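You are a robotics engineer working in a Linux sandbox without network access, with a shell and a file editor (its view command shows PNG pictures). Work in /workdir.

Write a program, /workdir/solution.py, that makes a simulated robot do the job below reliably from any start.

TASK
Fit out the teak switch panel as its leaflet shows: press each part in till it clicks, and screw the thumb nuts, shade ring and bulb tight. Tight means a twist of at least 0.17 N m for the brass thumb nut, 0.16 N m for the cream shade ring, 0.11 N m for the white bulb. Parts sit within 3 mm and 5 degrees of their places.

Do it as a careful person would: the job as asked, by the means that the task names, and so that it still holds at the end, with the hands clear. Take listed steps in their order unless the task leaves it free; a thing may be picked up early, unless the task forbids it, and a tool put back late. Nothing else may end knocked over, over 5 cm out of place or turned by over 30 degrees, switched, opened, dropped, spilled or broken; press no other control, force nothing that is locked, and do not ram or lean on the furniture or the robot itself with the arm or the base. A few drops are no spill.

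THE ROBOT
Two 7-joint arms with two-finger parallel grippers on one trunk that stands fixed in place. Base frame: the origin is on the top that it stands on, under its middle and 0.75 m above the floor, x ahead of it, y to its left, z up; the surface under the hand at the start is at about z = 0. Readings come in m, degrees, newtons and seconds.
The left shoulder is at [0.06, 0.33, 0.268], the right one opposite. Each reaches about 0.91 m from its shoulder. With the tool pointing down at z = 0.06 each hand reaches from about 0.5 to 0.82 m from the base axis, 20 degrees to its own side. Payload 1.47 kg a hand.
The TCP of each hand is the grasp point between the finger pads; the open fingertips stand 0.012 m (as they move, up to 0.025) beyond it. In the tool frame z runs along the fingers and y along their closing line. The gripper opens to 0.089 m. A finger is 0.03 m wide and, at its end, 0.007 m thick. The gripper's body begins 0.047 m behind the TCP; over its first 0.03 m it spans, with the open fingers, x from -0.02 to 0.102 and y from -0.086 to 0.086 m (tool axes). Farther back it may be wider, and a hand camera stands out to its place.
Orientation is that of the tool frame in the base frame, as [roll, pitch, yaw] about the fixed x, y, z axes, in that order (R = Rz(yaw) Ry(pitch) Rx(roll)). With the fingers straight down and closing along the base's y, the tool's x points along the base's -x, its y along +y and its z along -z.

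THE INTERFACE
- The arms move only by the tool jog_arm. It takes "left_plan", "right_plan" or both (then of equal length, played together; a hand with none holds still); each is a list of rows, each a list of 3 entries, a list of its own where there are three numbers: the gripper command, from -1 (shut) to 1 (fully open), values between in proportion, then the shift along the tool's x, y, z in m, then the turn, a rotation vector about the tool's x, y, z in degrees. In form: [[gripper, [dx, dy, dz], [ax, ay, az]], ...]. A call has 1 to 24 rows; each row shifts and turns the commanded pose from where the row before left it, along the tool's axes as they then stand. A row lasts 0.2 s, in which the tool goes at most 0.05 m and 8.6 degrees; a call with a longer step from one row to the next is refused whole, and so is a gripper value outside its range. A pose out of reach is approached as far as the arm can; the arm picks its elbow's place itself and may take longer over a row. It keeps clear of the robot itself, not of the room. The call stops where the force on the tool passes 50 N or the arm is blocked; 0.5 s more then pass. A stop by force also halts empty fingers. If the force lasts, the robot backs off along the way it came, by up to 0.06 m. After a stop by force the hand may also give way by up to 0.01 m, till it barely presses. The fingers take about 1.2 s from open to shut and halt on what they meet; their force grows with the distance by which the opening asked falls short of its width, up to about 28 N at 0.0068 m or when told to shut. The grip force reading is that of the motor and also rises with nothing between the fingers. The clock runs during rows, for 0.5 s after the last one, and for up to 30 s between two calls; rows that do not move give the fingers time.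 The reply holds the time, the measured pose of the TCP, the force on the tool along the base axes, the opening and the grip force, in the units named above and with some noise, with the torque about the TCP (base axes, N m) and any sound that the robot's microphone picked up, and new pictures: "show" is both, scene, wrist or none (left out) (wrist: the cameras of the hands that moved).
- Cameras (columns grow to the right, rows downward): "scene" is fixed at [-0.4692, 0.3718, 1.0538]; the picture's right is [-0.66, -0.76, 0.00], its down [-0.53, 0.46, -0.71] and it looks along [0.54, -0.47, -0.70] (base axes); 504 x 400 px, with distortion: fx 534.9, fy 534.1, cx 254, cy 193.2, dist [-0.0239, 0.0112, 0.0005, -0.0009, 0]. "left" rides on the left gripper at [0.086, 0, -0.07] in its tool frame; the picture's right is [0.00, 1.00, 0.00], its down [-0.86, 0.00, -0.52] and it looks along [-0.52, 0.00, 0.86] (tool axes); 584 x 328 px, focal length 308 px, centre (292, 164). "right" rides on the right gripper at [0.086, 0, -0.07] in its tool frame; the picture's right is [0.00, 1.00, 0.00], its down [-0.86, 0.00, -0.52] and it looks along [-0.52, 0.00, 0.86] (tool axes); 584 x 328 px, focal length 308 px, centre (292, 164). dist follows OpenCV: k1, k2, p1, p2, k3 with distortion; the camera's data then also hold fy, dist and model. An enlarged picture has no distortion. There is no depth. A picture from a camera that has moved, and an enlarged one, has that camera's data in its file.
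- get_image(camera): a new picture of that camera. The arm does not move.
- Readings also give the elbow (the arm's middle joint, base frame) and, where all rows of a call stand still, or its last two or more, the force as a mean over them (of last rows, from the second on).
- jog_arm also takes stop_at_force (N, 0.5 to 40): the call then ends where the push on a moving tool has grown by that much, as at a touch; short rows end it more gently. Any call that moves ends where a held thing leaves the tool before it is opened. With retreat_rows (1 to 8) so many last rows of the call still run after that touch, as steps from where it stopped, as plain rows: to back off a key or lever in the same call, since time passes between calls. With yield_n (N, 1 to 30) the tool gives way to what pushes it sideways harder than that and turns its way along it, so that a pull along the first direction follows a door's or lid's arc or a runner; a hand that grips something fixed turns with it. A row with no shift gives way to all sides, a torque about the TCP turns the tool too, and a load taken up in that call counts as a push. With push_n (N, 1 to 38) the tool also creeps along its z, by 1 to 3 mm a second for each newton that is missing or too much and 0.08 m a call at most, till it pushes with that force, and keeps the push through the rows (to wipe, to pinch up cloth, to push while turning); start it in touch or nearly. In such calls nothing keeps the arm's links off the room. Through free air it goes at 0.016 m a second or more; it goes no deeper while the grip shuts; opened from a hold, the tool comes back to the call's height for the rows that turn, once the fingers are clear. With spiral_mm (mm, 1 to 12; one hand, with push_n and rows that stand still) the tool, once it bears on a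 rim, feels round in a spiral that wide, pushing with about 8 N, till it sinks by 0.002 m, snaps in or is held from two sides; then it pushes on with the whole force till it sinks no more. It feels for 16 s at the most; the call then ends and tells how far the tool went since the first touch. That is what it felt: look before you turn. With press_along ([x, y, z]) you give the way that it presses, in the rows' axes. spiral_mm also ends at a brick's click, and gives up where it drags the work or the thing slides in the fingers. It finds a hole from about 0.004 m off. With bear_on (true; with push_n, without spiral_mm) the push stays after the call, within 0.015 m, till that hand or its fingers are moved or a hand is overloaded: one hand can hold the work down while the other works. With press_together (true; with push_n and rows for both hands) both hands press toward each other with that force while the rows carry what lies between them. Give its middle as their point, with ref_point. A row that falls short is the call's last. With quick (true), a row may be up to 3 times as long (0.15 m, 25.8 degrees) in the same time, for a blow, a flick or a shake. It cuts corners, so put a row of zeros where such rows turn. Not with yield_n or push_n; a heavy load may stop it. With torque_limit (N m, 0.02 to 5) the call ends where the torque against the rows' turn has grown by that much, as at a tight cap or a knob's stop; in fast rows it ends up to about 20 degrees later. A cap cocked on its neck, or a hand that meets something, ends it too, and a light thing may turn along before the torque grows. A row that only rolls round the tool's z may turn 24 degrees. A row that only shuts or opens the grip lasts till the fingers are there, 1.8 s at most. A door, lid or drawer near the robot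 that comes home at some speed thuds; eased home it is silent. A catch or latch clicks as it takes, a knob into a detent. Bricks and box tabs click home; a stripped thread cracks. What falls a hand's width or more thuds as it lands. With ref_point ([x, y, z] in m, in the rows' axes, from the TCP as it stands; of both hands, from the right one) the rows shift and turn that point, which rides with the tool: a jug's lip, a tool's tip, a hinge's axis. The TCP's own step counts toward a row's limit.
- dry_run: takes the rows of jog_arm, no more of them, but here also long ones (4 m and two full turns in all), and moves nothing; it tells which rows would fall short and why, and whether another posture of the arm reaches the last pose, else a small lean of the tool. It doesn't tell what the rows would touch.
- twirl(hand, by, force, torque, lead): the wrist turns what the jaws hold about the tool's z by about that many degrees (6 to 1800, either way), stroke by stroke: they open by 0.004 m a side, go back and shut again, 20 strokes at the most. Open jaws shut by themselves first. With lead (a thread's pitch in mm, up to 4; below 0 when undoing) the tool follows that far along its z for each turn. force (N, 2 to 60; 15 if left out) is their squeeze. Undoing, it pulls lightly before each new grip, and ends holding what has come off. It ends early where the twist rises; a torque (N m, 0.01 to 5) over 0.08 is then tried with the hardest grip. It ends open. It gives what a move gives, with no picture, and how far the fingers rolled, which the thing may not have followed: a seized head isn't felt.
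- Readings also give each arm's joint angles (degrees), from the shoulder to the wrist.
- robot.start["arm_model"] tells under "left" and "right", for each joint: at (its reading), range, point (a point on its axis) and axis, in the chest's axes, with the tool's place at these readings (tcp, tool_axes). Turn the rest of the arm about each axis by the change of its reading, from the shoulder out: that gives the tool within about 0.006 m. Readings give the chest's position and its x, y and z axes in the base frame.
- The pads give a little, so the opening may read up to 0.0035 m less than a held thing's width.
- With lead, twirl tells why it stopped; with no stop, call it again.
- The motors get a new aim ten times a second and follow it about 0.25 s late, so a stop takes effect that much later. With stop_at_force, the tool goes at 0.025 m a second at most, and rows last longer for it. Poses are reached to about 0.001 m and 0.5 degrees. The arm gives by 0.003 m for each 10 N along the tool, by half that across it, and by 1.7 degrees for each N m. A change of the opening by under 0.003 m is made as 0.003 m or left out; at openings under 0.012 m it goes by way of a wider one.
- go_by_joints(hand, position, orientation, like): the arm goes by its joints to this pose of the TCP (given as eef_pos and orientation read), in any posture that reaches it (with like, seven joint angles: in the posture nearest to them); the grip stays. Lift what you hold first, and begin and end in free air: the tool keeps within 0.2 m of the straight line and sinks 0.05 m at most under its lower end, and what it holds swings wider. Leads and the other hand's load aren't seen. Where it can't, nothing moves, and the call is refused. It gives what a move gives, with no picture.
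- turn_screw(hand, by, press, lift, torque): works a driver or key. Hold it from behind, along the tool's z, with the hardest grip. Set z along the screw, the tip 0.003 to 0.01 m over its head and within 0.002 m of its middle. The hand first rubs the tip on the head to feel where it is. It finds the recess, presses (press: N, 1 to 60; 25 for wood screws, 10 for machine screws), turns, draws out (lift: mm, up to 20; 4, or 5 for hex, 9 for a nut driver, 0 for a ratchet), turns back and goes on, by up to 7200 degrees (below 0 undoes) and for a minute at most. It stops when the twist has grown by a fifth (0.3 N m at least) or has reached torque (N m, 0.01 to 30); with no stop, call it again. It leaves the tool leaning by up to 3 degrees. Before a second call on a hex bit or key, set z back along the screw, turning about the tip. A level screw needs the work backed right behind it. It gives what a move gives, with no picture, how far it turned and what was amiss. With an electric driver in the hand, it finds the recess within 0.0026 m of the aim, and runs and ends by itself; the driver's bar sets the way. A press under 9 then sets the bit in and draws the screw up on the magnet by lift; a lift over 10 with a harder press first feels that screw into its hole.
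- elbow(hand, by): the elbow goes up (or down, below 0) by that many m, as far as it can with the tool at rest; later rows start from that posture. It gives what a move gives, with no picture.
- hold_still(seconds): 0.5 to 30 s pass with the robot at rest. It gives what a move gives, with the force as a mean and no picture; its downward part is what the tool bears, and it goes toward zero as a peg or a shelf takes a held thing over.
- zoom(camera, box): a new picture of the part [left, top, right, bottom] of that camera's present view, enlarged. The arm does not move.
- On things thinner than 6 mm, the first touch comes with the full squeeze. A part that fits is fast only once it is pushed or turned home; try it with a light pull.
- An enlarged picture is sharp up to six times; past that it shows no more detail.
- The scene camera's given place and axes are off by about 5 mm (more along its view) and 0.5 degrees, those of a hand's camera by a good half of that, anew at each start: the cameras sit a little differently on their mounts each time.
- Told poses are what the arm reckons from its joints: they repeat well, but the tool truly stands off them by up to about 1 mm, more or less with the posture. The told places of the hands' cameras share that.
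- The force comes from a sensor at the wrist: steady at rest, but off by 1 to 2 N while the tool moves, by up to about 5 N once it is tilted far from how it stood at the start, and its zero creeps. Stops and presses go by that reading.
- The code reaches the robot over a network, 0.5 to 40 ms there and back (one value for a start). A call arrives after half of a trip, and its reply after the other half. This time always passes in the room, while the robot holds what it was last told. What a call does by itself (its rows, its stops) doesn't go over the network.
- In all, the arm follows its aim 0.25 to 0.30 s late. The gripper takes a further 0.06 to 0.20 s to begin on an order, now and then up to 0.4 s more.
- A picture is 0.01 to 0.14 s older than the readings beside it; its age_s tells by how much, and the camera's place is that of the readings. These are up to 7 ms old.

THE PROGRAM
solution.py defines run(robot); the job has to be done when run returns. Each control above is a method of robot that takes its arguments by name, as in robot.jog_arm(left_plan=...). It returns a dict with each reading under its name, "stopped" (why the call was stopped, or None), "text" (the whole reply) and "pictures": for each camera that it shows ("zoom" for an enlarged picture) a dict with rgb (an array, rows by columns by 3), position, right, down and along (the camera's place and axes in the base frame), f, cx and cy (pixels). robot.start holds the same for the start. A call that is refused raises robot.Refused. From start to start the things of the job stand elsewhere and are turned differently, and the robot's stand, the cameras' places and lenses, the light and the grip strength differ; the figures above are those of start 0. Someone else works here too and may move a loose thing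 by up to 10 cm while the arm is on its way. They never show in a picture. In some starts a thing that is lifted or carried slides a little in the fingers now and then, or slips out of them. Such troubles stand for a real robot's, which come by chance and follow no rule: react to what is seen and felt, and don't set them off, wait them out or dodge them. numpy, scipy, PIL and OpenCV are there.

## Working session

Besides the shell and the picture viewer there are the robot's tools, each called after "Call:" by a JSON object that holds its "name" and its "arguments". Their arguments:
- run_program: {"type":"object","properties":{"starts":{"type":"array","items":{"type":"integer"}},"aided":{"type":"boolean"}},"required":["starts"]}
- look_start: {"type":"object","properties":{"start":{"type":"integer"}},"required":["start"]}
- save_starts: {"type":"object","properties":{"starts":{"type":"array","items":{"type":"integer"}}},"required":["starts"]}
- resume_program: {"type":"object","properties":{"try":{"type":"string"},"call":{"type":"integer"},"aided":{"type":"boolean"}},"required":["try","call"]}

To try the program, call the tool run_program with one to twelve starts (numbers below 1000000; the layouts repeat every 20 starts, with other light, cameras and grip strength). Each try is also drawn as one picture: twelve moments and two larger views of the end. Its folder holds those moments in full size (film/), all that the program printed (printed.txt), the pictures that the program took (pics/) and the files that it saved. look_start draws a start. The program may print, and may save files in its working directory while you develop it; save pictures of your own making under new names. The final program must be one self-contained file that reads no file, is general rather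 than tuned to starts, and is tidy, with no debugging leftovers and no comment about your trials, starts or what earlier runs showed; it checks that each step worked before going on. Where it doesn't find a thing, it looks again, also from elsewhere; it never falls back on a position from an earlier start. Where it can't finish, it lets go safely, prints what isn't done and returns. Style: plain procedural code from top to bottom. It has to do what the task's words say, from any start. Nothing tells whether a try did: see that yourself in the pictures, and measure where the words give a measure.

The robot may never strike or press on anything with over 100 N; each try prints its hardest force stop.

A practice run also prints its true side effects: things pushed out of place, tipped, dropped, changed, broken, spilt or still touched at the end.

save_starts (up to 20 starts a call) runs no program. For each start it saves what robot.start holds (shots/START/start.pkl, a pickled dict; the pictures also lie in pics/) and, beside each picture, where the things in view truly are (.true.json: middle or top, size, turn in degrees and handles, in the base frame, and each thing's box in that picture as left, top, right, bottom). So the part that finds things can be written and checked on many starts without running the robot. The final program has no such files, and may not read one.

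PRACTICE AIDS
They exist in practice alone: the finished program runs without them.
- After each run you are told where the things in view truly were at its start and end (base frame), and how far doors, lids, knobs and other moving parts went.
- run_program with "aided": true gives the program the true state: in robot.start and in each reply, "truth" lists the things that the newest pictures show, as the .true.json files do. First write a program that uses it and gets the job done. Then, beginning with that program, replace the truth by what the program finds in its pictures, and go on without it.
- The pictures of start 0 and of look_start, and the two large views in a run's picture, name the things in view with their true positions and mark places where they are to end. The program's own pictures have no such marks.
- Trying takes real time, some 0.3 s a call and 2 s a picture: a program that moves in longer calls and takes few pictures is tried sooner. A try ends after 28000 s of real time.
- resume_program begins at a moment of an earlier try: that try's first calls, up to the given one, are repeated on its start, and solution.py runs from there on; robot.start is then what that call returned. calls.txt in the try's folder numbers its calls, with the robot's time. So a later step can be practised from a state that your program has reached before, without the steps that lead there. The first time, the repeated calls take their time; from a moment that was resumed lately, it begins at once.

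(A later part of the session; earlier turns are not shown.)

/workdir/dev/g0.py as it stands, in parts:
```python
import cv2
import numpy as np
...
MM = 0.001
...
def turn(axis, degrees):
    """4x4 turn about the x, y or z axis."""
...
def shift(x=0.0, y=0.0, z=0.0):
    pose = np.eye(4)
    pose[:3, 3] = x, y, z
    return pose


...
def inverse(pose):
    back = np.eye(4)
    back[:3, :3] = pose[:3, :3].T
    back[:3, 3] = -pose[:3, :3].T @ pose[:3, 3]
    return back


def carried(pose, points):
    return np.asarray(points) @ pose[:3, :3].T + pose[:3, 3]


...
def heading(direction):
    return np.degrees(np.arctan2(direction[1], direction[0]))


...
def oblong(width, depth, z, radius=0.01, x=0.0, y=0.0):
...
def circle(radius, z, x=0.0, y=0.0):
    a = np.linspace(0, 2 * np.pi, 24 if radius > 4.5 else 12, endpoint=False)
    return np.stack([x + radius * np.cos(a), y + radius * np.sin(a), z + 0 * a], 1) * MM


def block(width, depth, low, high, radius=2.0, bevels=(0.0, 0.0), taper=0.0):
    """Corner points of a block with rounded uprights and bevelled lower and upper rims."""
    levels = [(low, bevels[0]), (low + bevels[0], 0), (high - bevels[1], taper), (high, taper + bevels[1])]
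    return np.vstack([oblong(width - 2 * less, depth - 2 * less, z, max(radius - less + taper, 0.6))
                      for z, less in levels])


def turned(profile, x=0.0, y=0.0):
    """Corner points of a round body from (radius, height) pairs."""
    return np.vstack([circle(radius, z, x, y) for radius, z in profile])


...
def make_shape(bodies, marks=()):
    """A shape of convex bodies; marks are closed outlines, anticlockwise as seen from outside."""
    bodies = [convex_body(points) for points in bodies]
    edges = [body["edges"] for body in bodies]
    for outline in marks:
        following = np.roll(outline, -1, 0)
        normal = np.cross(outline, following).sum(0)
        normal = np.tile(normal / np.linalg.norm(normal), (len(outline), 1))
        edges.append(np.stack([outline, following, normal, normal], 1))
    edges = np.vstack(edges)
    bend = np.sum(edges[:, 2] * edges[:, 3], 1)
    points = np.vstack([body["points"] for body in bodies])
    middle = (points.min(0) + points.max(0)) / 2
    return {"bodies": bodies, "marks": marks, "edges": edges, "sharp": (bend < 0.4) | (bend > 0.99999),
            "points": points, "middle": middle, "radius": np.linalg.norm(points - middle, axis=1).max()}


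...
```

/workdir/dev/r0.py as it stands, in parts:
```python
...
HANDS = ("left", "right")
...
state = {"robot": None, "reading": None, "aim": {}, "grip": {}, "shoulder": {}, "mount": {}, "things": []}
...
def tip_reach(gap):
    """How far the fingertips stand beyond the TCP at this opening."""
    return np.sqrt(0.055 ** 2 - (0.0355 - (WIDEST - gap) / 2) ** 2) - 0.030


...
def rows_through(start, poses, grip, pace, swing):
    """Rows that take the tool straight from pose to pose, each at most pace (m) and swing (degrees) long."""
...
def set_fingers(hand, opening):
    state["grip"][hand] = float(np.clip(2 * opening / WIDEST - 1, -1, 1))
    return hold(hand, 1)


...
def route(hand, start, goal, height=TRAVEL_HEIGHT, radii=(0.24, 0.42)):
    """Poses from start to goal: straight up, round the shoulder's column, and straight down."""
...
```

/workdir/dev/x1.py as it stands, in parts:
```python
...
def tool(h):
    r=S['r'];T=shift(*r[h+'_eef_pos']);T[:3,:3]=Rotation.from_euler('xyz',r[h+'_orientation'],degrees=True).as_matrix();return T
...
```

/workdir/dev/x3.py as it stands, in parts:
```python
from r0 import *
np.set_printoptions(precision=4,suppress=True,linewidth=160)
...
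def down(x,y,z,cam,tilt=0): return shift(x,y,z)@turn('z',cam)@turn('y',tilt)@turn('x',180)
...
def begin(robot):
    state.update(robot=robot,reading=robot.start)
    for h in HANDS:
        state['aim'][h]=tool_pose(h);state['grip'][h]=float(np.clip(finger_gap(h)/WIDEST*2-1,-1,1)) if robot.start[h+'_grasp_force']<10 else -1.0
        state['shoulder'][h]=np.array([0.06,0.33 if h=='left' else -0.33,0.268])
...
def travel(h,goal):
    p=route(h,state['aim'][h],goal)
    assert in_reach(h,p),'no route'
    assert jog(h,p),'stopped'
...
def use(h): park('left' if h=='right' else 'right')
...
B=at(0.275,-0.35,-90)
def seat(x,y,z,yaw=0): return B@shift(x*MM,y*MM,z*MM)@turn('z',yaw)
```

Call:
{"name": "run_program", "arguments": {"starts": [0]}}

```text
start 0: the program ran to its end; ended at 29 s after 165 calls; force stops 0; side effects: none; picture: runs/012_start0/film.png
truly, at the start (base frame, m): teak board middle [0.275, -0.35, 0.034], turned -90.0 degrees; cream cover strip middle [0.428, -0.274, 0.005], turned -98.0 degrees; red indicator module middle [0.264, 0.019, 0.022], turned 26.0 degrees; white switch module middle [0.382, -0.08, 0.022], turned 74.0 degrees; white switch module middle [0.119, -0.204, 0.022], turned 97.0 degrees; brown switch module middle [0.34, -0.154, 0.022], turned -92.0 degrees; white switch module middle [0.153, -0.106, 0.022], turned 3.0 degrees; brown switch module middle [0.271, -0.145, 0.022], turned -11.0 degrees; black bell push module middle [0.356, 0.083, 0.022], turned 132.0 degrees; brass thumb nut middle [0.178, 0.121, 0.009], turned -68.0 degrees; brass thumb nut middle [0.172, -0.035, 0.009], turned 59.0 degrees; porcelain fuse carrier middle [0.541, -0.037, 0.022], turned -150.0 degrees; porcelain fuse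 carrier middle [0.44, 0.096, 0.022], turned -32.0 degrees; white socket module middle [0.049, -0.712, 0.015], turned 125.0 degrees; brown socket module middle [0.227, -0.652, 0.015], turned 60.0 degrees; black charger middle [0.316, -0.573, 0.011], turned 119.0 degrees
truly, at the end (base frame, m): teak board middle [0.275, -0.35, 0.034], turned -90.0 degrees; cream cover strip middle [0.428, -0.274, 0.005], turned -98.0 degrees; red indicator module middle [0.264, 0.019, 0.022], turned 26.0 degrees; white switch module middle [0.382, -0.08, 0.022], turned 74.0 degrees; white switch module middle [0.119, -0.204, 0.022], turned 97.0 degrees; brown switch module middle [0.34, -0.154, 0.022], turned -92.0 degrees; white switch module middle [0.153, -0.106, 0.022], turned 3.0 degrees; brown switch module middle [0.271, -0.145, 0.022], turned -11.0 degrees; black bell push module middle [0.356, 0.083, 0.022], turned 132.0 degrees; brass thumb nut middle [0.178, 0.121, 0.009], turned -68.0 degrees; brass thumb nut middle [0.172, -0.035, 0.009], turned 59.0 degrees; porcelain fuse carrier middle [0.541, -0.037, 0.022], turned -150.0 degrees; porcelain fuse carrier middle [0.44, 0.096, 0.022], turned -32.0 degrees; white socket module middle [0.049, -0.712, 0.015], turned 125.0 degrees; brown socket module middle [0.227, -0.652, 0.015], turned 60.0 degrees; black charger middle [0.316, -0.573, 0.011], turned 119.0 degrees
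125 -90 0.06 -0.2:0.140B -0.26:0.209O -0.3:0.229O -0.34:0.250O
-125 -90 0.13 -0.2:0.131O -0.26:0.221O -0.3:0.241O -0.34:0.263O
-125 -90 0.19 -0.2:0.192O -0.26:0.236O -0.3:0.248O -0.34:0.127J2
-125 90 0.06 -0.2:0.120 -0.26:0.209O -0.3:0.240O -0.34:0.247O
-125 90 0.13 -0.2:0.120 -0.26:0.222O -0.3:0.237O -0.34:0.258O
-125 90 0.19 -0.2:0.120 -0.26:0.222O -0.3:0.241O -0.34:0.127J2
  t18 jog r -315.4 -466.1 301.3 | -180.0 0.0 -160.1 F -0.1 -0.2 -0.1 T 0.03 -0.02 -0.01 g 0.0887 0.1 q -122 -19 -33 121 -10 76 9   
  t19 elb r -315.7 -466.0 301.2 | 179.9 -0.1 -160.1 F -0.3 0.1 -0.2 T -0.01 -0.05 0.00 g 0.0887 0.1 q -122 -19 -33 121 -11 76 9 {'by': 0.3}  ['right hand out of reach, approached as far as the arm can: row 1']
-160 -90 0.06 -0.2:0.140B -0.26:0.201O -0.3:0.226O -0.34:0.245O
-160 -90 0.13 -0.2:0.133O -0.26:0.216O -0.3:0.238O -0.34:0.247O
-160 -90 0.19 -0.2:0.155O -0.26:0.221O -0.3:0.251O -0.34:0.127J2
-160 90 0.06 -0.2:0.120 -0.26:0.202O -0.3:0.234O -0.34:0.237O
-160 90 0.13 -0.2:0.120 -0.26:0.216O -0.3:0.246O -0.34:0.258O
-160 90 0.19 -0.2:0.136O -0.26:0.216O -0.3:0.238O -0.34:0.127J2
  t23 jog r 59.6 -929.8 299.7 | 179.8 0.3 -90.2 F 0.1 -0.2 -0.5 T 0.03 0.02 0.00 g 0.0887 0.1 q -88 26 -3 70 1 84 -0   
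  t24 elb r 59.6 -930.0 299.8 | 179.8 0.3 -90.2 F 0.0 -0.1 -0.1 T 0.01 0.00 0.00 g 0.0887 0.1 q -88 26 -3 70 1 84 -0 {'by': 0.3}  ['right hand out of reach, approached as far as the arm can: row 1']
-90 -90 0.06 -0.2:0.140B -0.26:0.209O -0.3:0.234O -0.34:0.254O
-90 -90 0.13 -0.2:0.174O -0.26:0.221O -0.3:0.245O -0.34:0.255O
-90 -90 0.19 -0.2:0.208O -0.26:0.228O -0.3:0.267O -0.34:0.127J2
-90 90 0.06 -0.2:0.120 -0.26:0.209O -0.3:0.244O -0.34:0.247O
-90 90 0.13 -0.2:0.120 -0.26:0.216O -0.3:0.241O -0.34:0.247O
-90 90 0.19 -0.2:0.120 -0.26:0.217O -0.3:0.267O -0.34:0.127J2
  t27 jog r 448.6 -720.1 450.1 | 180.0 0.0 -45.0 F -0.1 -0.1 -0.4 T 0.01 -0.01 0.00 g 0.0887 0.1 q -56 28 21 42 -10 111 4   
  t28 elb r 448.5 -720.1 450.1 | 180.0 -0.1 -45.1 F 0.2 -0.1 -0.1 T 0.00 0.03 0.01 g 0.0887 0.0 q -56 28 21 42 -10 111 4 {'by': 0.3}  ['right hand out of reach, approached as far as the arm can: row 1']
-45 -90 0.06 -0.2:0.172O -0.26:0.229O -0.3:0.249O -0.34:0.247O
-45 -90 0.13 -0.2:0.178O -0.26:0.242O -0.3:0.253O -0.34:0.258O
-45 -90 0.19 -0.2:0.208O -0.26:0.251O -0.3:0.251O -0.34:0.127J2
-45 90 0.06 -0.2:0.174O -0.26:0.233O -0.3:0.248O -0.34:0.258O
-45 90 0.13 -0.2:0.190O -0.26:0.232O -0.3:0.251O -0.34:0.269O
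-45 90 0.19 -0.2:0.196O -0.26:0.253O -0.3:0.251O -0.34:0.127J2
```

```bash
cd /workdir && cat > dev/k1.py <<'E'
from r0 import *

# ---------------------------------------------------------------- the arm's postures

JOINT_RANGE = np.array([[-172, 172], [-115, 116], [-172, 172], [5, 180.7], [-172, 172], [-5, 175], [-170, 170]])
UPPER_ARM = np.array([0.0525, 0.0, 0.293])
FOREARM = np.array([-0.0775, 0.0, 0.3425])
WRIST = np.array([-0.076, 0.0, 0.247])
JOINT_SENSE = {"left": np.array([-1, 1, -1, 1, -1, 1, -1]), "right": np.ones(7)}


def turns(axis, degrees):
    return Rotation.from_euler(axis, np.reshape(degrees, (-1, 1)), degrees=True).as_matrix()


def easiest_posture(hand, tool):
    """The elbow-up joint angles for a tool pose, their strain, and where elbow and wrist lie; None out of reach."""
    shoulder = state["shoulder"][hand]
    roll = np.arange(-168.0, 169, 3)
    wrist_axes = tool[:3, :3] @ turns("z", -roll - 180)
    line = tool[:3, 3] - wrist_axes @ WRIST - shoulder
    span = np.linalg.norm(line, axis=1)
    line /= span[:, None]
    upper, fore = np.linalg.norm(UPPER_ARM), np.linalg.norm(FOREARM)
    crook = np.arctan2(UPPER_ARM[0], UPPER_ARM[2]) - np.arctan2(FOREARM[0], FOREARM[2])
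    bend = np.arccos(np.clip((span ** 2 - upper ** 2 - fore ** 2) / (2 * upper * fore), -1, 1)) + crook
    inner = UPPER_ARM + turns("y", np.degrees(bend)) @ FOREARM
    lean = np.arctan2(inner[:, 0], inner[:, 2])
    along = np.sum(wrist_axes[:, :, 1] * line, 1)
    side = wrist_axes[:, :, 1] - along[:, None] * line
    size = np.linalg.norm(side, axis=1) + 1e-9
    side /= size[:, None]
    cosine = -along / size / np.tan(bend - lean)
    best = None
    for way in (1, -1):
        sine = way * np.sqrt(np.clip(1 - cosine ** 2, 0, 1))
        normal = side * np.clip(cosine, -1, 1)[:, None] + np.cross(line, side) * sine[:, None]
        arm = np.stack([normal, np.cross(line, normal), line], 2) @ turns("y", -np.degrees(lean))
        rest = (arm @ turns("y", np.degrees(bend))).transpose(0, 2, 1) @ wrist_axes
        flip = np.where(arm[:, 2, 0] < 0, 1, -1)
        joints = np.degrees([np.arctan2(flip * arm[:, 1, 2], flip * arm[:, 0, 2]),
                             flip * np.arccos(np.clip(arm[:, 2, 2], -1, 1)),
                             np.arctan2(flip * arm[:, 2, 1], -flip * arm[:, 2, 0]), bend,
                             np.arctan2(-rest[:, 0, 1], rest[:, 1, 1]), np.arctan2(-rest[:, 2, 0], rest[:, 2, 2]),
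                             np.radians(roll)]).T
        room = np.minimum(joints - JOINT_RANGE[:, 0], JOINT_RANGE[:, 1] - joints)
        strain = (joints[:, 2] / 50) ** 2 + (joints[:, 4] / 100) ** 2 + np.sum(np.exp(-room / [9, 9, 9, 4, 9, 9, 20]), 1)
        strain += np.exp((span - upper - fore) / 0.015) * 2
        strain[(room.min(1) < 0) | (np.abs(cosine) > 1) | (span > upper + fore - 0.002)] = np.inf
        k = strain.argmin()
        if np.isfinite(strain[k]) and (best is None or strain[k] < best["strain"]):
            best = {"joints": joints[k] * JOINT_SENSE[hand], "strain": strain[k],
                    "elbow": shoulder + arm[k] @ UPPER_ARM, "wrist": shoulder + line[k] * span[k]}
    return best
E
cat > dev/mk.sh <<'E'
#!/bin/bash
cd /workdir/dev
cat g0.py r0.py k1.py x3.py $@ | grep -v '^from [a-z][0-9] import' > ../solution.py
E
sed -i 's/^from r0 import/from k1 import/' dev/x3.py
cd dev; OMP_NUM_THREADS=1 python3 - <<'E'
from x3 import *
import time
np.set_printoptions(precision=0)
state['shoulder']={'left':np.array([.06,.33,.268]),'right':np.array([.06,-.33,.268])}
t=time.time()
for h,T in [('left',down(.3882,-.0497,.32,0)),('right',down(.187,-.71,.3566,0)),('right',down(.23,-.32,.059,90)),('right',down(.25,-.32,.059,90)),('right',down(.216,-.324,.09,0)),('right',down(.216,-.324,.06,0,15)),('right',down(.216,-.324,.06,90,30)),('left',down(.23,-.35,.06,-90)),('left',down(.3,.12,.3,30,45)),('right',down(.3,-.12,.05,30,-50))]:
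    p=easiest_posture(h,T); print(p and (p['joints'],round(p['strain'],2),p['elbow']*1000,p['wrist']*1000))
print((time.time()-t)/10)
E
cat > e8.py <<'E'
import re
def short(h,poses):
    rows=rows_through(state['aim'][h],poses,state['grip'][h],1.0,170)
    try: a=state['robot'].dry_run(**{h+'_plan':rows})['text']
    except state['robot'].Refused: return 'R'
    if 'fall short' not in a: return 'ok'
    m=re.search(r'row (\d+): (.*?); short by ([\d.]+) m',a)
    return ('O' if 'other arm' in m[2] else 'B' if 'body' in m[2] else 'J')+str(len(rows)-int(m[1]))
def run(robot):
    begin(robot)
    for h in ('left','right'):
        use(h); set_fingers(h,0.056); travel(h,down(0.3,0.05 if h=='left' else -0.1,0.2,-45 if h=='left' else 45))
        for x,y in [(0.086,-0.251),(0.012,-0.249),(0.079,-0.225),(0.094,-0.012),(0.004,0.089),(0.025,-0.143),(0.084,-0.451)]:
            if h=='left' and y<-0.3: continue
            print(h,x,y)
            for tilt in (-45,-25,0,20,35):
                out=[]
                for cam in range(-180,180,30):
                    T=down(x,y,0.02,cam,tilt)@shift(z=-0.023)
                    if easiest_posture(h,T) is None: out.append('-'); continue
                    out.append(short(h,route(h,state['aim'][h],T@shift(z=-0.09),height=0.12)+[T]))
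                print(f'   {tilt:4d}',' '.join(f'{o:>3s}' for o in out))
E
./mk.sh e8.py
```

```text
(array([ 67.,   5., -19.,  97.,   2.,  79.,  48.]), np.float64(0.15), array([104., 269., 556.]), array([337.,   7., 567.]))
(array([-74., -15.,   2., 111.,   1.,  84., -72.]), np.float64(0.01), array([  55., -306.,  565.]), array([ 164., -638.,  604.]))
(array([  51., -109.,  -80.,  180.,  -80.,  109.,  -39.]), np.float64(4.64), array([ -78., -579.,  180.]), array([ 182., -379.,  306.]))
(array([ 32., -54., -48., 181., -49.,  54., -57.]), np.float64(2.18), array([-102., -479.,  468.]), array([ 186., -361.,  306.]))
(array([ -45., -107.,   64.,  180.,   64.,  107.,  -45.]), np.float64(3.38), array([-111.,  -95.,  203.]), array([ 162., -270.,  337.]))
(array([ -0., -36.,   3., 177.,   2.,  54.,   0.]), np.float64(0.39), array([ -69., -327.,  536.]), array([ 207., -324.,  318.]))
(array([ 38., -36.,  -5., 179., -33.,  59., -33.]), np.float64(0.86), array([ -38., -413.,  536.]), array([ 175., -256.,  306.]))
(array([ 77.,  60.,  -3.,  53.,   2.,  67., -15.]), np.float64(0.45), array([124.,  58., 370.]), array([ 210., -277.,  307.]))
(array([ 29., -11., -11., 122.,  30., 100.,  45.]), np.float64(0.14), array([ 61., 341., 565.]), array([391., 235., 513.]))
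(array([-151.,  103.,  -26.,  177.,  154.,   50.,    0.]), np.float64(3.56), array([-192., -443.,  157.]), array([  94., -239.,  151.]))
0.0011654376983642578
```

Call:
{"name": "run_program", "arguments": {"starts": [0]}}

```text
start 0: the program ran to its end; ended at 29 s after 615 calls; force stops 0; side effects: none; picture: runs/013_start0/film.png
truly, at the start (base frame, m): teak board middle [0.275, -0.35, 0.034], turned -90.0 degrees; cream cover strip middle [0.428, -0.274, 0.005], turned -98.0 degrees; red indicator module middle [0.264, 0.019, 0.022], turned 26.0 degrees; white switch module middle [0.382, -0.08, 0.022], turned 74.0 degrees; white switch module middle [0.119, -0.204, 0.022], turned 97.0 degrees; brown switch module middle [0.34, -0.154, 0.022], turned -92.0 degrees; white switch module middle [0.153, -0.106, 0.022], turned 3.0 degrees; brown switch module middle [0.271, -0.145, 0.022], turned -11.0 degrees; black bell push module middle [0.356, 0.083, 0.022], turned 132.0 degrees; brass thumb nut middle [0.178, 0.121, 0.009], turned -68.0 degrees; brass thumb nut middle [0.172, -0.035, 0.009], turned 59.0 degrees; porcelain fuse carrier middle [0.541, -0.037, 0.022], turned -150.0 degrees; porcelain fuse carrier middle [0.44, 0.096, 0.022], turned -32.0 degrees; white socket module middle [0.049, -0.712, 0.015], turned 125.0 degrees; brown socket module middle [0.227, -0.652, 0.015], turned 60.0 degrees; black charger middle [0.316, -0.573, 0.011], turned 119.0 degrees
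truly, at the end (base frame, m): teak board middle [0.275, -0.35, 0.034], turned -90.0 degrees; cream cover strip middle [0.428, -0.274, 0.005], turned -98.0 degrees; red indicator module middle [0.264, 0.019, 0.022], turned 26.0 degrees; white switch module middle [0.382, -0.08, 0.022], turned 74.0 degrees; white switch module middle [0.119, -0.204, 0.022], turned 97.0 degrees; brown switch module middle [0.34, -0.154, 0.022], turned -92.0 degrees; white switch module middle [0.153, -0.106, 0.022], turned 3.0 degrees; brown switch module middle [0.271, -0.145, 0.022], turned -11.0 degrees; black bell push module middle [0.356, 0.083, 0.022], turned 132.0 degrees; brass thumb nut middle [0.178, 0.121, 0.009], turned -68.0 degrees; brass thumb nut middle [0.172, -0.035, 0.009], turned 59.0 degrees; porcelain fuse carrier middle [0.541, -0.037, 0.022], turned -150.0 degrees; porcelain fuse carrier middle [0.44, 0.096, 0.022], turned -32.0 degrees; white socket module middle [0.049, -0.712, 0.015], turned 125.0 degrees; black charger middle [0.316, -0.573, 0.011], turned 119.0 degrees; green night light middle [0.423, -0.494, 0.031], turned 33.0 degrees
  O2  O2  O2  ok  ok  ok  B2  B2  B2
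  t19 jog l 159.2 680.4 279.2 | -179.9 0.2 90.1 F 0.4 -0.1 0.0 T 0.02 0.06 0.00 g 0.056 0.1 q -29 -28 -37 129 -17 75 32   
  t20 jog r 160.0 -680.0 279.0 | 179.9 0.1 -90.0 F -0.2 0.0 -0.3 T -0.01 -0.02 0.00 g 0.056 0.2 q -57 -23 -14 130 -6 72 21   
  t25 jog r 299.5 -100.2 199.7 | 179.9 -0.1 45.0 F 0.3 -0.2 -0.4 T 0.03 0.04 0.01 g 0.056 0.1 q 9 -30 32 146 18 62 -16   
right 0.086 -0.251
    -45  B0  B0  B0  ok  B2  B2  B3   -   -   -  B2  B2
    -25   -  B0  B0  B0  B1   -   -   -   -   -   -   -
      0   -   -   -   -   -   -   -   -   -   -   -   -
     20   -   -   -   -   -   -   -  B0  B0  ok   -   -
     35   -   -   -   -   -  B2  B0  B0  B0  ok  B0  B2
right 0.012 -0.249
    -45  B2  B0  B0  B1  B3  B3  B4  B4  B2   -   -   -
    -25   -   -  B0  B0  B0  B0  B0   -   -   -   -   -
      0   -   -   -   -   -   -   -   -   -   -   -   -
     20   -   -   -   -   -   -   -   -   -  ok  B1  B2
     35  B4  B4   -   -   -   -   -  B0  B0  ok  B2  B3
right 0.079 -0.225
    -45  B0  ok  ok  ok  B2  B2  B3   -   -   -   -  B2
    -25  B0  ok  B0  B0  ok  B0   -   -   -   -   -   -
      0   -   -   -   -   -   -   -   -   -   -   -   -
     20   -   -   -   -   -   -   -  ok  ok  ok  ok   -
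     35  B3   -   -   -   -   -  B0  ok  ok  ok  B2  B2
right 0.094 -0.012
    -45  ok  ok  ok  O2  B2  B2  B2  B2  J2  J2  ok  ok
    -25  ok  ok  ok  B0  B1  B1  B1  B1  B0  B0  ok  ok
      0  B0  ok  ok  B0  ok  ok  ok  ok  ok  B0  ok  ok
     20  B1  B0  B0  B0  ok  ok  ok  ok  ok  B0  B0  B1
     35  B2  B2  J2  B2  ok  ok  ok  ok  ok  O2  O2  B2
right 0.004 0.089
    -45  B0  ok  O2  O2  O2  O3  B2  B3  B2  B2  B2  B0
    -25  B0  B0  O1  O1  O1  B0  B1  B1  B1  B1  B1  B0
      0  B0  B0  B1  B0  ok  B1  B0  B0  ok  ok  ok  B1
     20  B1  B1  B1  B1  B1  B0  B0  B0  O1  O1  O1  B0
     35  B2  B2  B2  B2  B2  B0  B0  O2  O2  O2  O2  O3
right 0.025 -0.143
    -45  ok  ok  ok  B2  B2  B3  B3  ok   -   -   -   -
    -25  ok  ok  ok  ok  B1  B1  ok  B0   -   -   -   -
      0  ok  ok  ok  ok  J0  B0  B0  B0  B0  B0  ok  ok
     20  B2  ok   -   -   -   -  ok  ok  ok  B0  B1  B1
     35  B3  B3   -   -   -   -  ok  ok  ok  B2  B2  B2
right 0.084 -0.451
    -45  ok  B0   -   -   -   -  B0  ok  ok  ok  ok  ok
    -25  B0   -   -   -   -   -   -  ok  ok  ok  ok  ok
      0   -   -   -   -   -   -   -   -   -   -   -   -
     20   -  ok  ok  ok  ok  ok  B0   -   -   -   -   -
     35  B0  ok  ok  ok  ok  ok  B0   -   -   -   -   -
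```

```bash
cd /workdir && head -42 runs/013_start0/printed.txt | cut -c1-150; ls -l --time-style=full-iso runs/013_start0/{printed.txt,solution.py} | cut -c30-
```

```text
  t3 jog r 159.9 -679.9 278.9 | 179.9 0.1 -90.0 F -0.4 0.0 -0.1 T -0.01 -0.06 0.01 g 0.0887 0.1 q -57 -23 -14 130 -6 72 21   
  t4 jog l 388.2 -49.7 320.1 | 180.0 0.0 180.0 F 0.0 0.0 -0.1 T 0.01 -0.01 0.00 g 0.056 0.0 q 45 4 5 97 -0 79 -130   
  t9 jog l 300.2 50.0 199.6 | 179.9 0.2 -45.1 F 0.2 -0.3 0.1 T 0.06 0.04 0.00 g 0.056 0.0 q 35 -18 14 140 5 58 0   
left 0.086 -0.251
    -45  O2  B0  B0  ok  B2  B0  B2  O2   -   -   -  O2
    -25  O1  O1  O1  O1  O1  O1  O1  O1  O1  O1  O1  O1
      0  O1  O1  O1  O1  O1  O1  O1  O1  O1  O1  O1  O1
     20  O1  O1  O1  O1  O1  O1  O1  O1  B0  ok  B0  O1
     35  O2  O2   -   -   -  O2  O2  B0  B0  ok  B0  B0
left 0.012 -0.249
    -45  O2  B0  B0  B2  B2  B2  B2  O2   -   -   -  O2
    -25  O1  O1  B0  O0  O0  O0  B0  O1  O1  O1  O1  O1
      0  O1  O1  O1  O1  O1  O1  O1  O1  O1  O1  O1  O1
     20  O1  O1  O1  O1  O1  O1  O1  O1  B0  ok  ok  B0
     35  B0  O2   -   -   -  O2  O2  B0  B0  ok  B2  B0
left 0.079 -0.225
    -45  O2  ok  ok  ok  B2  B2  B1  O2   -   -   -  O2
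    -25  O1  ok  O0  O0  ok  B0  O1  O1  O1  O1  O1  O1
      0  O1  O1  O1  O1  O1  O1  O1  O1  O1  O1  O1  O1
     20  O1  O1  O1  O1  O1  O1  O1  ok  ok  ok  ok  B0
     35  O2  O2  O2   -  O2  O2  B0  ok  ok  B0  B2  B0
left 0.094 -0.012
    -45  ok  ok  ok  J2  J2  B2  B2  B2  O2  O2  ok  ok
    -25  ok  ok  ok  B0  B1  B1  B1  B1  B0  O1  ok  ok
      0  B0  ok  ok  B0  ok  ok  ok  ok  ok  B0  ok  ok
     20  B1  B0  B0  B0  ok  ok  ok  ok  ok  B0  B0  B1
     35  B2  B2  O2  O2  ok  ok  ok  ok  ok  B2  B0  B2
left 0.004 0.089
    -45  B0  ok  J2  J2  J0  B3  B3  B3  B2  B2  B2  B0
    -25  B0  B0  J1  J1  ok  B2  B1  B1  B1  B1  B1  B0
      0  B1  B1  B1  B0  ok  B1  B0  B0  ok  ok  B1  B1
     20  B1  B1  B1  B1  B1  B0  B0  B0   -   -  B2  B2
     35  B3  B3  B2  B2  B2  B0  B0  ok  J2  J2  B3  B3
left 0.025 -0.143
    -45  ok  ok  ok  B2  B2  B2  B2  O2  O2  O2  O2  O2
    -25  ok  ok  ok  ok  B1  B1  ok  ok  O1  O1  O1  O1
      0  ok  ok  ok  ok  ok  ok  ok  ok  ok  ok  ok  ok
     20  ok  ok  O1  O1  O1  O1  ok  ok  ok  B0  B1  B1
     35  ok  O2  O2  O2  O2  O2  ok  ok  ok  B2  B2  B2
  t19 jog l 159.2 680.4 279.2 | -179.9 0.2 90.1 F 0.4 -0.1 0.0 T 0.02 0.06 0.00 g 0.056 0.1 q -29 -28 -37 129 -17 75 32   
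  t20 jog r 160.0 -680.0 279.0 | 179.9 0.1 -90.0 F -0.2 0.0 -0.3 T -0.01 -0.02 0.00 g 0.056 0.2 q -57 -23 -14 130 -6 72 21   
  t25 jog r 299.5 -100.2 199.7 | 179.9 -0.1 45.0 F 0.3 -0.2 -0.4 T 0.03 0.04 0.01 g 0.056 0.1 q 9 -30 32 146 18 62 -16   
0 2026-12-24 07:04:29.659461534 +0000 runs/013_start0/printed.txt
9 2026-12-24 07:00:44.232802071 +0000 runs/013_start0/solution.py
```

```bash
cd /workdir && cat > dev/p0.py <<'E'
from k1 import *

# ---------------------------------------------------------------- the parts (mm, z up from the foot)


def side_marks(width, places, breadth, low, high):
    """Outlines of the brass contacts on both long sides of a leg."""
    outlines = []
    for y in places:
        outline = np.array([[width / 2, y + dy * breadth / 2, z]
                            for dy, z in ((-1, low), (1, low), (1, high), (-1, high))]) * MM
        outlines += [outline, outline * [-1, -1, 1]]
    return outlines


def dome(radius, middle, height, angles):
    return [(radius * np.cos(a), middle + height * np.sin(a)) for a in np.radians(angles)]


def pins(radius, length):
    return [turned([(radius - 0.6, 0), (radius, 1), (radius, length)], x) for x in (-9.5, 9.5)]


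def module_shape(top):
    return make_shape([block(20.2, 38.2, 0, 18, 1.5, (2, 0)), block(24, 46, 18, 30.2, 1.7, (1, 1)), top],
                      side_marks(20.2, (-10.1, 10.1), 5.4, 7.5, 12.3))


BOARD_TOP = 32.5
SLOTS = [-117 + 29 * number for number in range(7)]
STUDS = (-143, 83)
NEAR_ROW, FAR_ROW = -45, 38
BOARD = make_shape(
    [block(330, 160, 0, BOARD_TOP, 4), turned([(27, BOARD_TOP), (27, 40.2), (23.5, 43.7)], 112, FAR_ROW),
     turned([(18, 43.7), (18, 66), (17, 67)], 112, FAR_ROW)]
    + [turned([(radius, low), (radius, high)], x, NEAR_ROW)
       for x in STUDS for radius, low, high in ((8, BOARD_TOP, 44.7), (2.8, 44.7, 68))],
    [oblong(21, 39, BOARD_TOP, x=x, y=NEAR_ROW) for x in SLOTS] + [oblong(39, 39, BOARD_TOP, x=134, y=NEAR_ROW)]
    + [oblong(47, 39, BOARD_TOP, x=x, y=FAR_ROW) for x in (-38, 26)]
    + [oblong(23, 45, BOARD_TOP, x=x, y=FAR_ROW) for x in (-135, -95)] + [circle(14.3, 67, 112, FAR_ROW)])
RACK = make_shape([block(170, 56, 0, 22, 3)],
                  [circle(13.7, 22, 58)] + [circle(3, 22, x + side) for x in (2, -60) for side in (-9.5, 9.5)])

# A grip is (bearing, width, middle and half breadth of the gripped faces, their lower and upper end, cost).
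# "turns" is how many turns about z look alike (0: round), "entry" how far above its seat a part first touches.
SWITCH = {"shape": module_shape(block(13, 23.6, 30.2, 44, 2, (0, 1), 1.2)), "turns": 2, "entry": 17.5,
          "grips": [(0, 46, 0, 11, 18, 30, 0), (90, 24, 0, 22, 18, 30, 0),
                    (90, 12.6, 0, 10, 31, 44, 0.8), (0, 23, 0, 5, 31, 44, 1.5)]}
SOCKET = {"shape": make_shape([block(45.5, 37.6, 0, 17.7, 1.5, (1.5, 0)), block(52, 46, 17.7, 30, 3)],
                              [circle(2.75, 30, x) for x in (-9.5, 9.5)] + [circle(2.4, 30.2, 0, y) for y in (-17, 17)]),
          "turns": 2, "entry": 17.5, "grips": [(0, 46, 0, 23, 18, 30, 0), (90, 52, 0, 20, 18, 30, 0)]}
KINDS = {
    "red module": dict(SWITCH),
    "white module": dict(SWITCH),
    "brown module": dict(SWITCH),
    "bell module": {"shape": module_shape(turned([(6.3, 30.2), (6, 43), (5.2, 44)])), "turns": 2, "entry": 17.5,
                    "grips": SWITCH["grips"][:2] + [(90, 12.3, 0, 2, 31, 44, 2), (0, 12.3, 0, 2, 31, 44, 2)]},
    "cover strip": {"shape": make_shape([block(250, 54, 0, 10, 4.4)],
                                        [oblong(16, 28, 10, x=29 * number) for number in range(-3, 4)]
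                                        + [circle(3.1, 10, x) for x in (-113, 113)]),
                    "turns": 2, "entry": 23,
                    "grips": [(0, 54, x, 20, 0, 10, abs(x) / 40) for x in (0, -25, 25, -50, 50)]},
    "thumb nut": {"shape": make_shape([turned([(7.9, 0), (7.9, 6.4)]), turned([(11.85, 6.4), (11.85, 18)])],
                                      [circle(3.15, 18)]),
                  "turns": 0, "entry": 13, "grips": [(0, 23.7, 0, 2, 6.5, 18, 0)]},
    "fuse carrier": {"shape": make_shape([block(22.3, 44.3, 0, 18, 1.5, (1.5, 0)), block(28, 52, 18, 29.5, 3.2, (1.2, 1.8)),
                                          block(15.8, 41.2, 29.5, 44.2, 4, (0, 1.5), 1)],
                                         side_marks(22.3, (-14, 14), 7, 4.5, 14)
                                         + [circle(4.6, 44.4, 0, y) for y in (-11, 11)]),
                     "turns": 2, "entry": 17.5,
                     "grips": [(0, 52, 0, 11, 18, 29, 0), (90, 28, 0, 23, 18, 29, 0),
                               (90, 15.5, 0, 17, 30, 44, 0.6), (0, 41, 0, 5, 30, 44, 1)]},
    "white socket": dict(SOCKET),
    "brown socket": dict(SOCKET),
    "shade ring": {"shape": make_shape([turned([(26.75, 0), (26.75, 16)])], [circle(18.9, 16), circle(18.9, 0)[::-1]]),
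                   "turns": 0, "entry": 23, "grips": [(0, 53.5, 0, 2, 1, 16, 0)]},
    "regulator": {"shape": make_shape([block(37.5, 37.5, 0, 18, 1.5, (1.5, 0)), block(46, 46, 18, 30, 3.4, (1, 1)),
                                       turned([(3, 30), (3, 41), (2, 42)])]),
                  "turns": 4, "entry": 17.5, "grips": [(0, 46, 0, 20, 18, 30, 0), (90, 46, 0, 20, 18, 30, 0)]},
    "bulb": {"shape": make_shape([turned([(11.1, 0), (12.6, 2), (12.6, 21.5)]),
                                  turned([(13.5, 21.5), (15.8, 32.8), (18.8, 41.8)]),
                                  turned([(18.8, 41.8)] + dome(22.9, 54.8, 23.2, [-18, 0, 20, 40, 60, 80]))]),
             "turns": 0, "entry": 21, "grips": [(0, 45.8, 0, 3, 46, 62, 0)]},
    "knob": {"shape": make_shape([turned([(13.7, 0), (13.7, 20)])], [circle(9, 20)]),
             "turns": 0, "entry": 11, "grips": [(0, 27.4, 0, 2, 2, 20, 0)]},
    "charger": {"shape": make_shape(pins(1.9, 16.5) + [block(36, 22, 16.5, 60, 4, (1.5, 1.5))]), "turns": 2, "entry": 16,
                "grips": [(90, 36, 0, 9, 19, 58, 0), (0, 22, 0, 15, 19, 58, 0)]},
    "night light": {"shape": make_shape(pins(2.3, 15.6) + [block(36, 26, 15.6, 35.4, 5.6, (1.5, 2)),
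                                                           turned([(12.2, 35.4)] + dome(12.4, 50, 12, [0, 25, 50, 75]))]),
                    "turns": 2, "entry": 16, "grips": [(90, 36, 0, 9, 17, 34, 0), (0, 26, 0, 14, 17, 34, 0)]},
}

# The leaflet, step by step: part, and where its foot sits on the board (x, y, z in mm).
ROW = ["red", "white", "white", "brown", "white", "brown", "bell"]
STEPS = ([(colour + " module", (x, NEAR_ROW, 15)) for colour, x in zip(ROW, SLOTS)]
         + [("cover strip", (-30, NEAR_ROW, 45))] + [("thumb nut", (x, NEAR_ROW, 55)) for x in STUDS]
         + [("fuse carrier", (x, FAR_ROW, 15)) for x in (-135, -95)]
         + [("white socket", (-38, FAR_ROW, 15)), ("brown socket", (26, FAR_ROW, 15)),
            ("shade ring", (112, FAR_ROW, 44)), ("regulator", (134, NEAR_ROW, 15)),
            ("bulb", (112, FAR_ROW, 46)), ("knob", (134, NEAR_ROW, 46)),
            ("charger", (-38, FAR_ROW, 29)), ("night light", (26, FAR_ROW, 29))])
E
cat > dev/c0.py <<'E'
from p0 import *

# ---------------------------------------------------------------- keeping clear


def box_points(low, high, spacing):
    """Points (m) over the surface of a box that is given in mm."""
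    axes = [np.linspace(a, b, int(np.ceil(abs(b - a) / spacing)) + 1) for a, b in zip(low, high)]
    grid = np.stack(np.meshgrid(*axes), -1).reshape(-1, 3)
    return grid[np.any((grid == low) | (grid == high), 1)] * MM


def gripper_boxes(opening, width):
    """Boxes (mm, tool frame) of one finger and its links, at this opening round a thing of this width."""
    inner, tip = opening / MM / 2, tip_reach(width) / MM
    return [((-16, inner, tip - 10), (16, inner + 7, tip)), ((-16, inner, tip - 43), (16, inner + 13, tip - 10)),
            ((-17, inner, tip - 62), (17, inner + 20, tip - 43)), ((-19, 20, -80), (19, min(inner + 51, 87), tip - 62))]


GRIPPER_BULK = np.vstack([box_points((-27, -53, -80), (27, 53, -45), 14), box_points((-55, -45, -130), (40, 45, -80), 16),
                          box_points((68, -16, -105), (111, 16, -68), 11), box_points((-40, -40, -250), (40, 40, -130), 20)])
COLUMN = make_shape([turned([(63, 0), (63, 10)]), turned([(50, 10), (50, 150), (70, 200), (70, 330)])])
MAST = make_shape([turned([(48, 0), (48, 70)]), turned([(22, 70), (22, 900)])])


def gripper_points(opening, width):
    """Points over the fingers, and over the rest of the gripper."""
    boxes = gripper_boxes(opening, width)
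    fingers = np.vstack([box_points(low, high, 4.5) for low, high in boxes[:2]])
    links = np.vstack([box_points(low, high, 10) for low, high in boxes[2:]])
    return np.vstack([fingers, fingers * [1, -1, 1]]), np.vstack([links, links * [1, -1, 1], GRIPPER_BULK])


def clearance(points, obstacles, enough):
    """The least distance from the points to the obstacles, up to enough; below 0 inside one."""
    least = enough
    for shape, pose in obstacles:
        local = carried(inverse(pose), points)
        local = local[np.all((local > shape["low"] - least) & (local < shape["high"] + least), 1)]
        for body in shape["bodies"] if len(local) else []:
            least = min(least, (local @ body["planes"][:, :3].T + body["planes"][:, 3]).max(1).min())
    return least


def surroundings(*without):
    """Shapes and poses of all that is known to stand on the table."""
    fixed = [(MAST, np.eye(4))] + [(COLUMN, shift(*state["shoulder"][hand][:2])) for hand in HANDS]
    return fixed + [(thing["shape"], thing["pose"]) for thing in state["things"]
                    if not any(thing is other for other in without)]


def crowding(hand, tool, points, obstacles):
    """The cost of standing at this pose: 0 with room all round, infinite where something would be hit."""
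    posture = easiest_posture(hand, tool)
    if posture is None:
        return np.inf
    fingers, bulk = carried(tool, points[0]), carried(tool, points[1])
    arm = posture["wrist"] + np.linspace(0, 1, 5)[:, None] * (posture["elbow"] - posture["wrist"])
    near = clearance(fingers, obstacles, 0.008)
    far = min(clearance(bulk, obstacles, 0.04), bulk[:, 2].min(), arm[:, 2].min() - 0.06,
              clearance(arm, obstacles[3:], 0.1) - 0.06)
    if near < 0.0008 or fingers[:, 2].min() < 0.001 or far < 0.004:
        return np.inf
    return 4 * np.exp(-near / 0.0015) + 3 * np.exp(-far / 0.012)


# ---------------------------------------------------------------- choosing a grasp


def finger_place(grip, bearing, lean, poses):
    """The tool's pose in a part's frame that lays the pads best on a grip's faces, clear of the table at all poses."""
    _, width, middle, half, low, high, _ = grip
    middle *= np.cos(np.radians(bearing - grip[0]))
    frame = turn("z", bearing)
    across = np.array([np.cos(np.radians(lean)), -np.sin(np.radians(lean))])
    ahead = np.array([across[1], -across[0]])
    face = np.stack(np.meshgrid(np.linspace(-half, half, 9) + middle, np.linspace(low, high, 9)), -1).reshape(-1, 2)
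    centre = face.mean(0)
    tips = centre + np.stack(np.meshgrid(np.arange(-20, 20.1, 1), np.arange(-20, 20.1, 0.5)), -1).reshape(-1, 2)
    for side in (-16, 16):
        if abs(lean) <= 60:
            tips = tips[(tips + side * across)[:, 1] >= low + 2]
        for pose in poses:
            up = (pose @ frame)[2]
            tips = tips[(tips + side * across) @ up[[0, 2]] + up[3] / MM - abs(up[1]) * (width / 2 + 12) >= 2.5]
    offsets = face[None] - tips[:, None]
    covered = (np.abs(offsets @ across) < 15) & (offsets @ ahead < -1) & (offsets @ ahead > -34)
    if not covered.any():
        return None, np.inf
    share = covered.mean(1)
    aside = np.abs(covered @ face[:, 0] / np.maximum(covered.sum(1), 1) - middle)
    cost = (0.12 / (share + 0.01) + aside / 15 + np.linalg.norm(tips - 13 * ahead - centre, axis=1) / 40)
    u, z = tips[cost.argmin()] * MM
    return frame @ shift(u, 0, z) @ turn("y", lean) @ turn("x", 180) @ shift(z=-tip_reach(width * MM)), cost.min()


def slant(tool):
    return np.degrees(np.arccos(np.clip(-tool[2, 2], -1, 1)))


def grasps(thing, leans, landing):
    """Ways to hold a thing as it lies, so that it can also be set down as landing shows."""
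    kind = KINDS[thing["kind"]]
    found = []
    for grip in kind["grips"]:
        for bearing in grip[0] + np.arange(0, 360, 180 if kind["turns"] else 15):
            for lean in leans:
                axes = turn("z", bearing) @ turn("y", lean) @ turn("x", 180)
                if max(slant(thing["pose"] @ axes), slant(landing @ axes)) > 56 or abs((thing["pose"] @ axes)[2, 1]) > 0.35:
                    continue
                hold_pose, cost = finger_place(grip, bearing, lean, [thing["pose"], landing])
                if hold_pose is not None:
                    found.append({"hold": hold_pose, "width": grip[1] * MM, "askew": 0,
                                  "cost": cost + grip[6] + (slant(landing @ axes) / 30) ** 2 + (slant(thing["pose"] @ axes) / 60) ** 2})
    return found


def strain_at(hand, tool):
    posture = easiest_posture(hand, tool)
    return np.inf if posture is None else posture["strain"]


def askew_pose(pose, degrees):
    """A pose turned about the upright through its own place."""
    return shift(*pose[:3, 3]) @ turn("z", degrees) @ shift(*-pose[:3, 3]) @ pose


def ranked_plans(thing, choices, goals, busy):
    """Yields hand, grasp and goal for moving a thing, best first; goals(grasp) lists (pose, cost) pairs."""
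    queue = []
    for grasp in choices:
        for hand in HANDS:
            pick = askew_pose(thing["pose"], grasp["askew"]) @ grasp["hold"]
            cost = grasp["cost"] + 0.6 * strain_at(hand, pick) + 0.4 * (hand != busy)
            for goal, more in goals(hand, grasp) if np.isfinite(cost) else []:
                total = cost + more + strain_at(hand, goal @ grasp["hold"])
                if np.isfinite(total):
                    heapq.heappush(queue, (total, len(queue), dict(grasp, hand=hand, pick=pick, goal=goal)))
    around, later = surroundings(), surroundings(thing)
    count = len(queue)
    while queue:
        cost, _, plan = heapq.heappop(queue)
        if "opening" in plan:
            yield dict(plan, cost=cost)
            continue
        hand, width = plan["hand"], plan["width"]
        span = width + 0.028 * abs(np.sin(np.radians(plan["askew"])))
        more, plan["opening"] = min((crowding(hand, plan["pick"], gripper_points(span + spare, width), around), span + spare)
                                    for spare in (0.016, 0.011, 0.007))
        if np.isfinite(more):
            more += crowding(hand, plan["goal"] @ plan["hold"], gripper_points(width + 0.008, width), later)
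        if np.isfinite(more):
            count += 1
            heapq.heappush(queue, (cost + more, count, plan))
E
sed -i 's/^import cv2/import heapq\n\nimport cv2/; s/"points": points, "middle": middle,/"points": points, "low": points.min(0), "high": points.max(0), "middle": middle,/' dev/g0.py
cat > dev/w0.py <<'E'
from c0 import *
def at(x,y,yaw): return shift(x,y,0)@turn('z',yaw)
def world0():
    T=[('red module',at(.264,.019,26)),('white module',at(.382,-.08,74)),('white module',at(.119,-.204,97)),('brown module',at(.34,-.154,-92)),('white module',at(.153,-.106,3)),('brown module',at(.271,-.145,-11)),('bell module',at(.356,.083,132)),
    ('cover strip',at(.428,-.274,-98)),('thumb nut',at(.178,.121,0)),('thumb nut',at(.172,-.035,0)),('fuse carrier',at(.541,-.037,-150)),('fuse carrier',at(.44,.096,-32)),('white socket',at(.049,-.712,125)),('brown socket',at(.227,-.652,60)),
    ('shade ring',at(.472,-.744,0)),('regulator',at(.084,-.451,65)),('bulb',at(.272,-.756,0)),('knob',at(.151,-.634,0)),('charger',shift(.316,-.573,.011)@turn('z',119)@turn('x',-90)@shift(0,0,-.03)),('night light',at(.423,-.494,33))]
    L=[dict(kind=k,shape=KINDS[k]['shape'],pose=p) for k,p in T]
    leaf=make_shape([np.array([[x,y,z] for y in(-.21,.21) for x,z in((0,0),(.15,.25),(.2,0))])])
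    return L+[dict(kind='board',shape=BOARD,pose=at(.275,-.35,-90)),dict(kind='rack',shape=RACK,pose=at(.417,-.651,-90)),dict(kind='leaflet',shape=leaf,pose=at(.48,-.33,0))]
LEANS=[0,-12,12,-22,22,-32,32,-40,40,-45,45,-50,50]
def seat_plans(thing,seat,busy,screw):
    n=KINDS[thing['kind']]['turns']
    def goals(hand,grasp):
        return [(seat@turn('z',a),0) for a in np.arange(0,360,360/n if n else 30)]
    return ranked_plans(thing,grasps(thing,[0] if screw else LEANS,seat),goals,busy)
if __name__=='__main__':
    import time
    state['shoulder']={'left':np.array([.06,.33,.268]),'right':np.array([.06,-.33,.268])}
    W=state['things']=world0();B=W[20]['pose']
    for th,(k,p) in zip(W,STEPS):
        t=time.time();seat=B@shift(*np.array(p)*MM)
        it=seat_plans(th,seat,'right',k in('thumb nut','shade ring','bulb'))
        out=[]
        for pl,_ in zip(it,range(2)):
            T=pl['goal']@pl['hold'];out.append(f"{pl['hand'][0]} c{pl['cost']:.1f} w{pl['width']*1000:.0f} o{pl['opening']*1000:.0f} slant{slant(T):.0f} cam{heading(T[:3,0]):.0f} z{T[2,3]*1000:.0f} q{easiest_posture(pl['hand'],T)['joints'].round().astype(int)[1:4]}")
        print(k,round(time.time()-t,1),' || '.join(out)); th['pose']=seat
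E
cd dev; OMP_NUM_THREADS=1 python3 w0.py
```

```text
red module 2.5 l c2.3 w46 o62 slant0 cam-90 z58 q[34 -2 99] || l c2.3 w46 o62 slant0 cam-90 z58 q[34 -2 99]
white module 2.4 l c2.2 w46 o62 slant0 cam-90 z58 q[39  2 90] || l c2.2 w46 o62 slant0 cam-90 z58 q[39  2 90]
white module 3.1 l c3.5 w46 o62 slant12 cam-90 z61 q[57 -5 57] || r c3.6 w46 o62 slant22 cam90 z62 q[-35  -3 178]
brown module 2.5 l c2.4 w46 o62 slant0 cam-90 z58 q[51 -1 69] || l c2.6 w46 o62 slant0 cam-90 z58 q[51 -1 69]
white module 1.5 l c2.5 w46 o62 slant12 cam-90 z61 q[48 -1 77] || l c2.6 w46 o62 slant12 cam-90 z61 q[48 -1 77]
brown module 2.3 l c3.9 w23 o30 slant12 cam-90 z76 q[54  3 65] || l c3.9 w23 o30 slant12 cam-90 z76 q[54  3 65]
bell module 1.0 r c2.7 w46 o62 slant12 cam-90 z61 q[-38   2 179] || r c2.8 w46 o62 slant12 cam-90 z61 q[-38   2 179]
cover strip 2.2 l c4.0 w54 o65 slant0 cam-90 z69 q[50 -1 69] || l c4.2 w54 o65 slant0 cam-90 z69 q[50 -1 69]
thumb nut 6.0 r c1.3 w24 o40 slant0 cam90 z89 q[-45   0 178] || r c1.3 w24 o40 slant0 cam90 z89 q[-45   0 178]
thumb nut 5.4 r c1.6 w24 o40 slant0 cam-75 z89 q[-49  -2 180] || r c1.6 w24 o40 slant0 cam-75 z89 q[-49  -2 180]
fuse carrier 2.0 r c2.0 w16 o32 slant0 cam-0 z72 q[-20   1 167] || r c2.0 w16 o32 slant12 cam-0 z75 q[-12  -5 156]
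fuse carrier 1.7 r c1.8 w16 o32 slant0 cam0 z72 q[-24  -3 169] || r c2.0 w41 o57 slant0 cam90 z71 q[-23  -3 169]
white socket 0.6 r c2.1 w46 o62 slant0 cam90 z58 q[-23   2 172] || r c2.1 w46 o62 slant0 cam-90 z58 q[-23   2 172]
brown socket 0.7 r c2.1 w46 o62 slant0 cam-90 z58 q[-22  -3 171] || r c2.1 w46 o62 slant0 cam90 z58 q[-22  -3 171]
shade ring 4.0 r c1.0 w54 o70 slant0 cam-30 z69 q[-18  -1 165] || r c1.0 w54 o70 slant0 cam-0 z69 q[-18  -1 165]
regulator 1.2 r c3.9 w46 o62 slant22 cam-90 z62 q[-14   1 161] || r c4.2 w46 o62 slant32 cam-90 z63 q[ -5   9 154]
bulb 5.2 r c0.9 w46 o62 slant0 cam-30 z117 q[-27  -1 162] || r c0.9 w46 o62 slant0 cam-15 z117 q[-27  -1 162]
knob 15.3 r c1.6 w27 o43 slant12 cam-120 z78 q[-30   0 172] || r c1.6 w27 o43 slant12 cam-120 z78 q[-30   0 172]
charger 0.1 r c4.8 w36 o47 slant40 cam-0 z81 q[ 11  10 132] || r c5.2 w36 o52 slant45 cam-0 z80 q[ 15  -7 128]
night light 0.9 r c2.4 w26 o42 slant0 cam90 z73 q[-26  -3 170] || r c2.4 w26 o42 slant0 cam90 z73 q[-26  -3 170]
```

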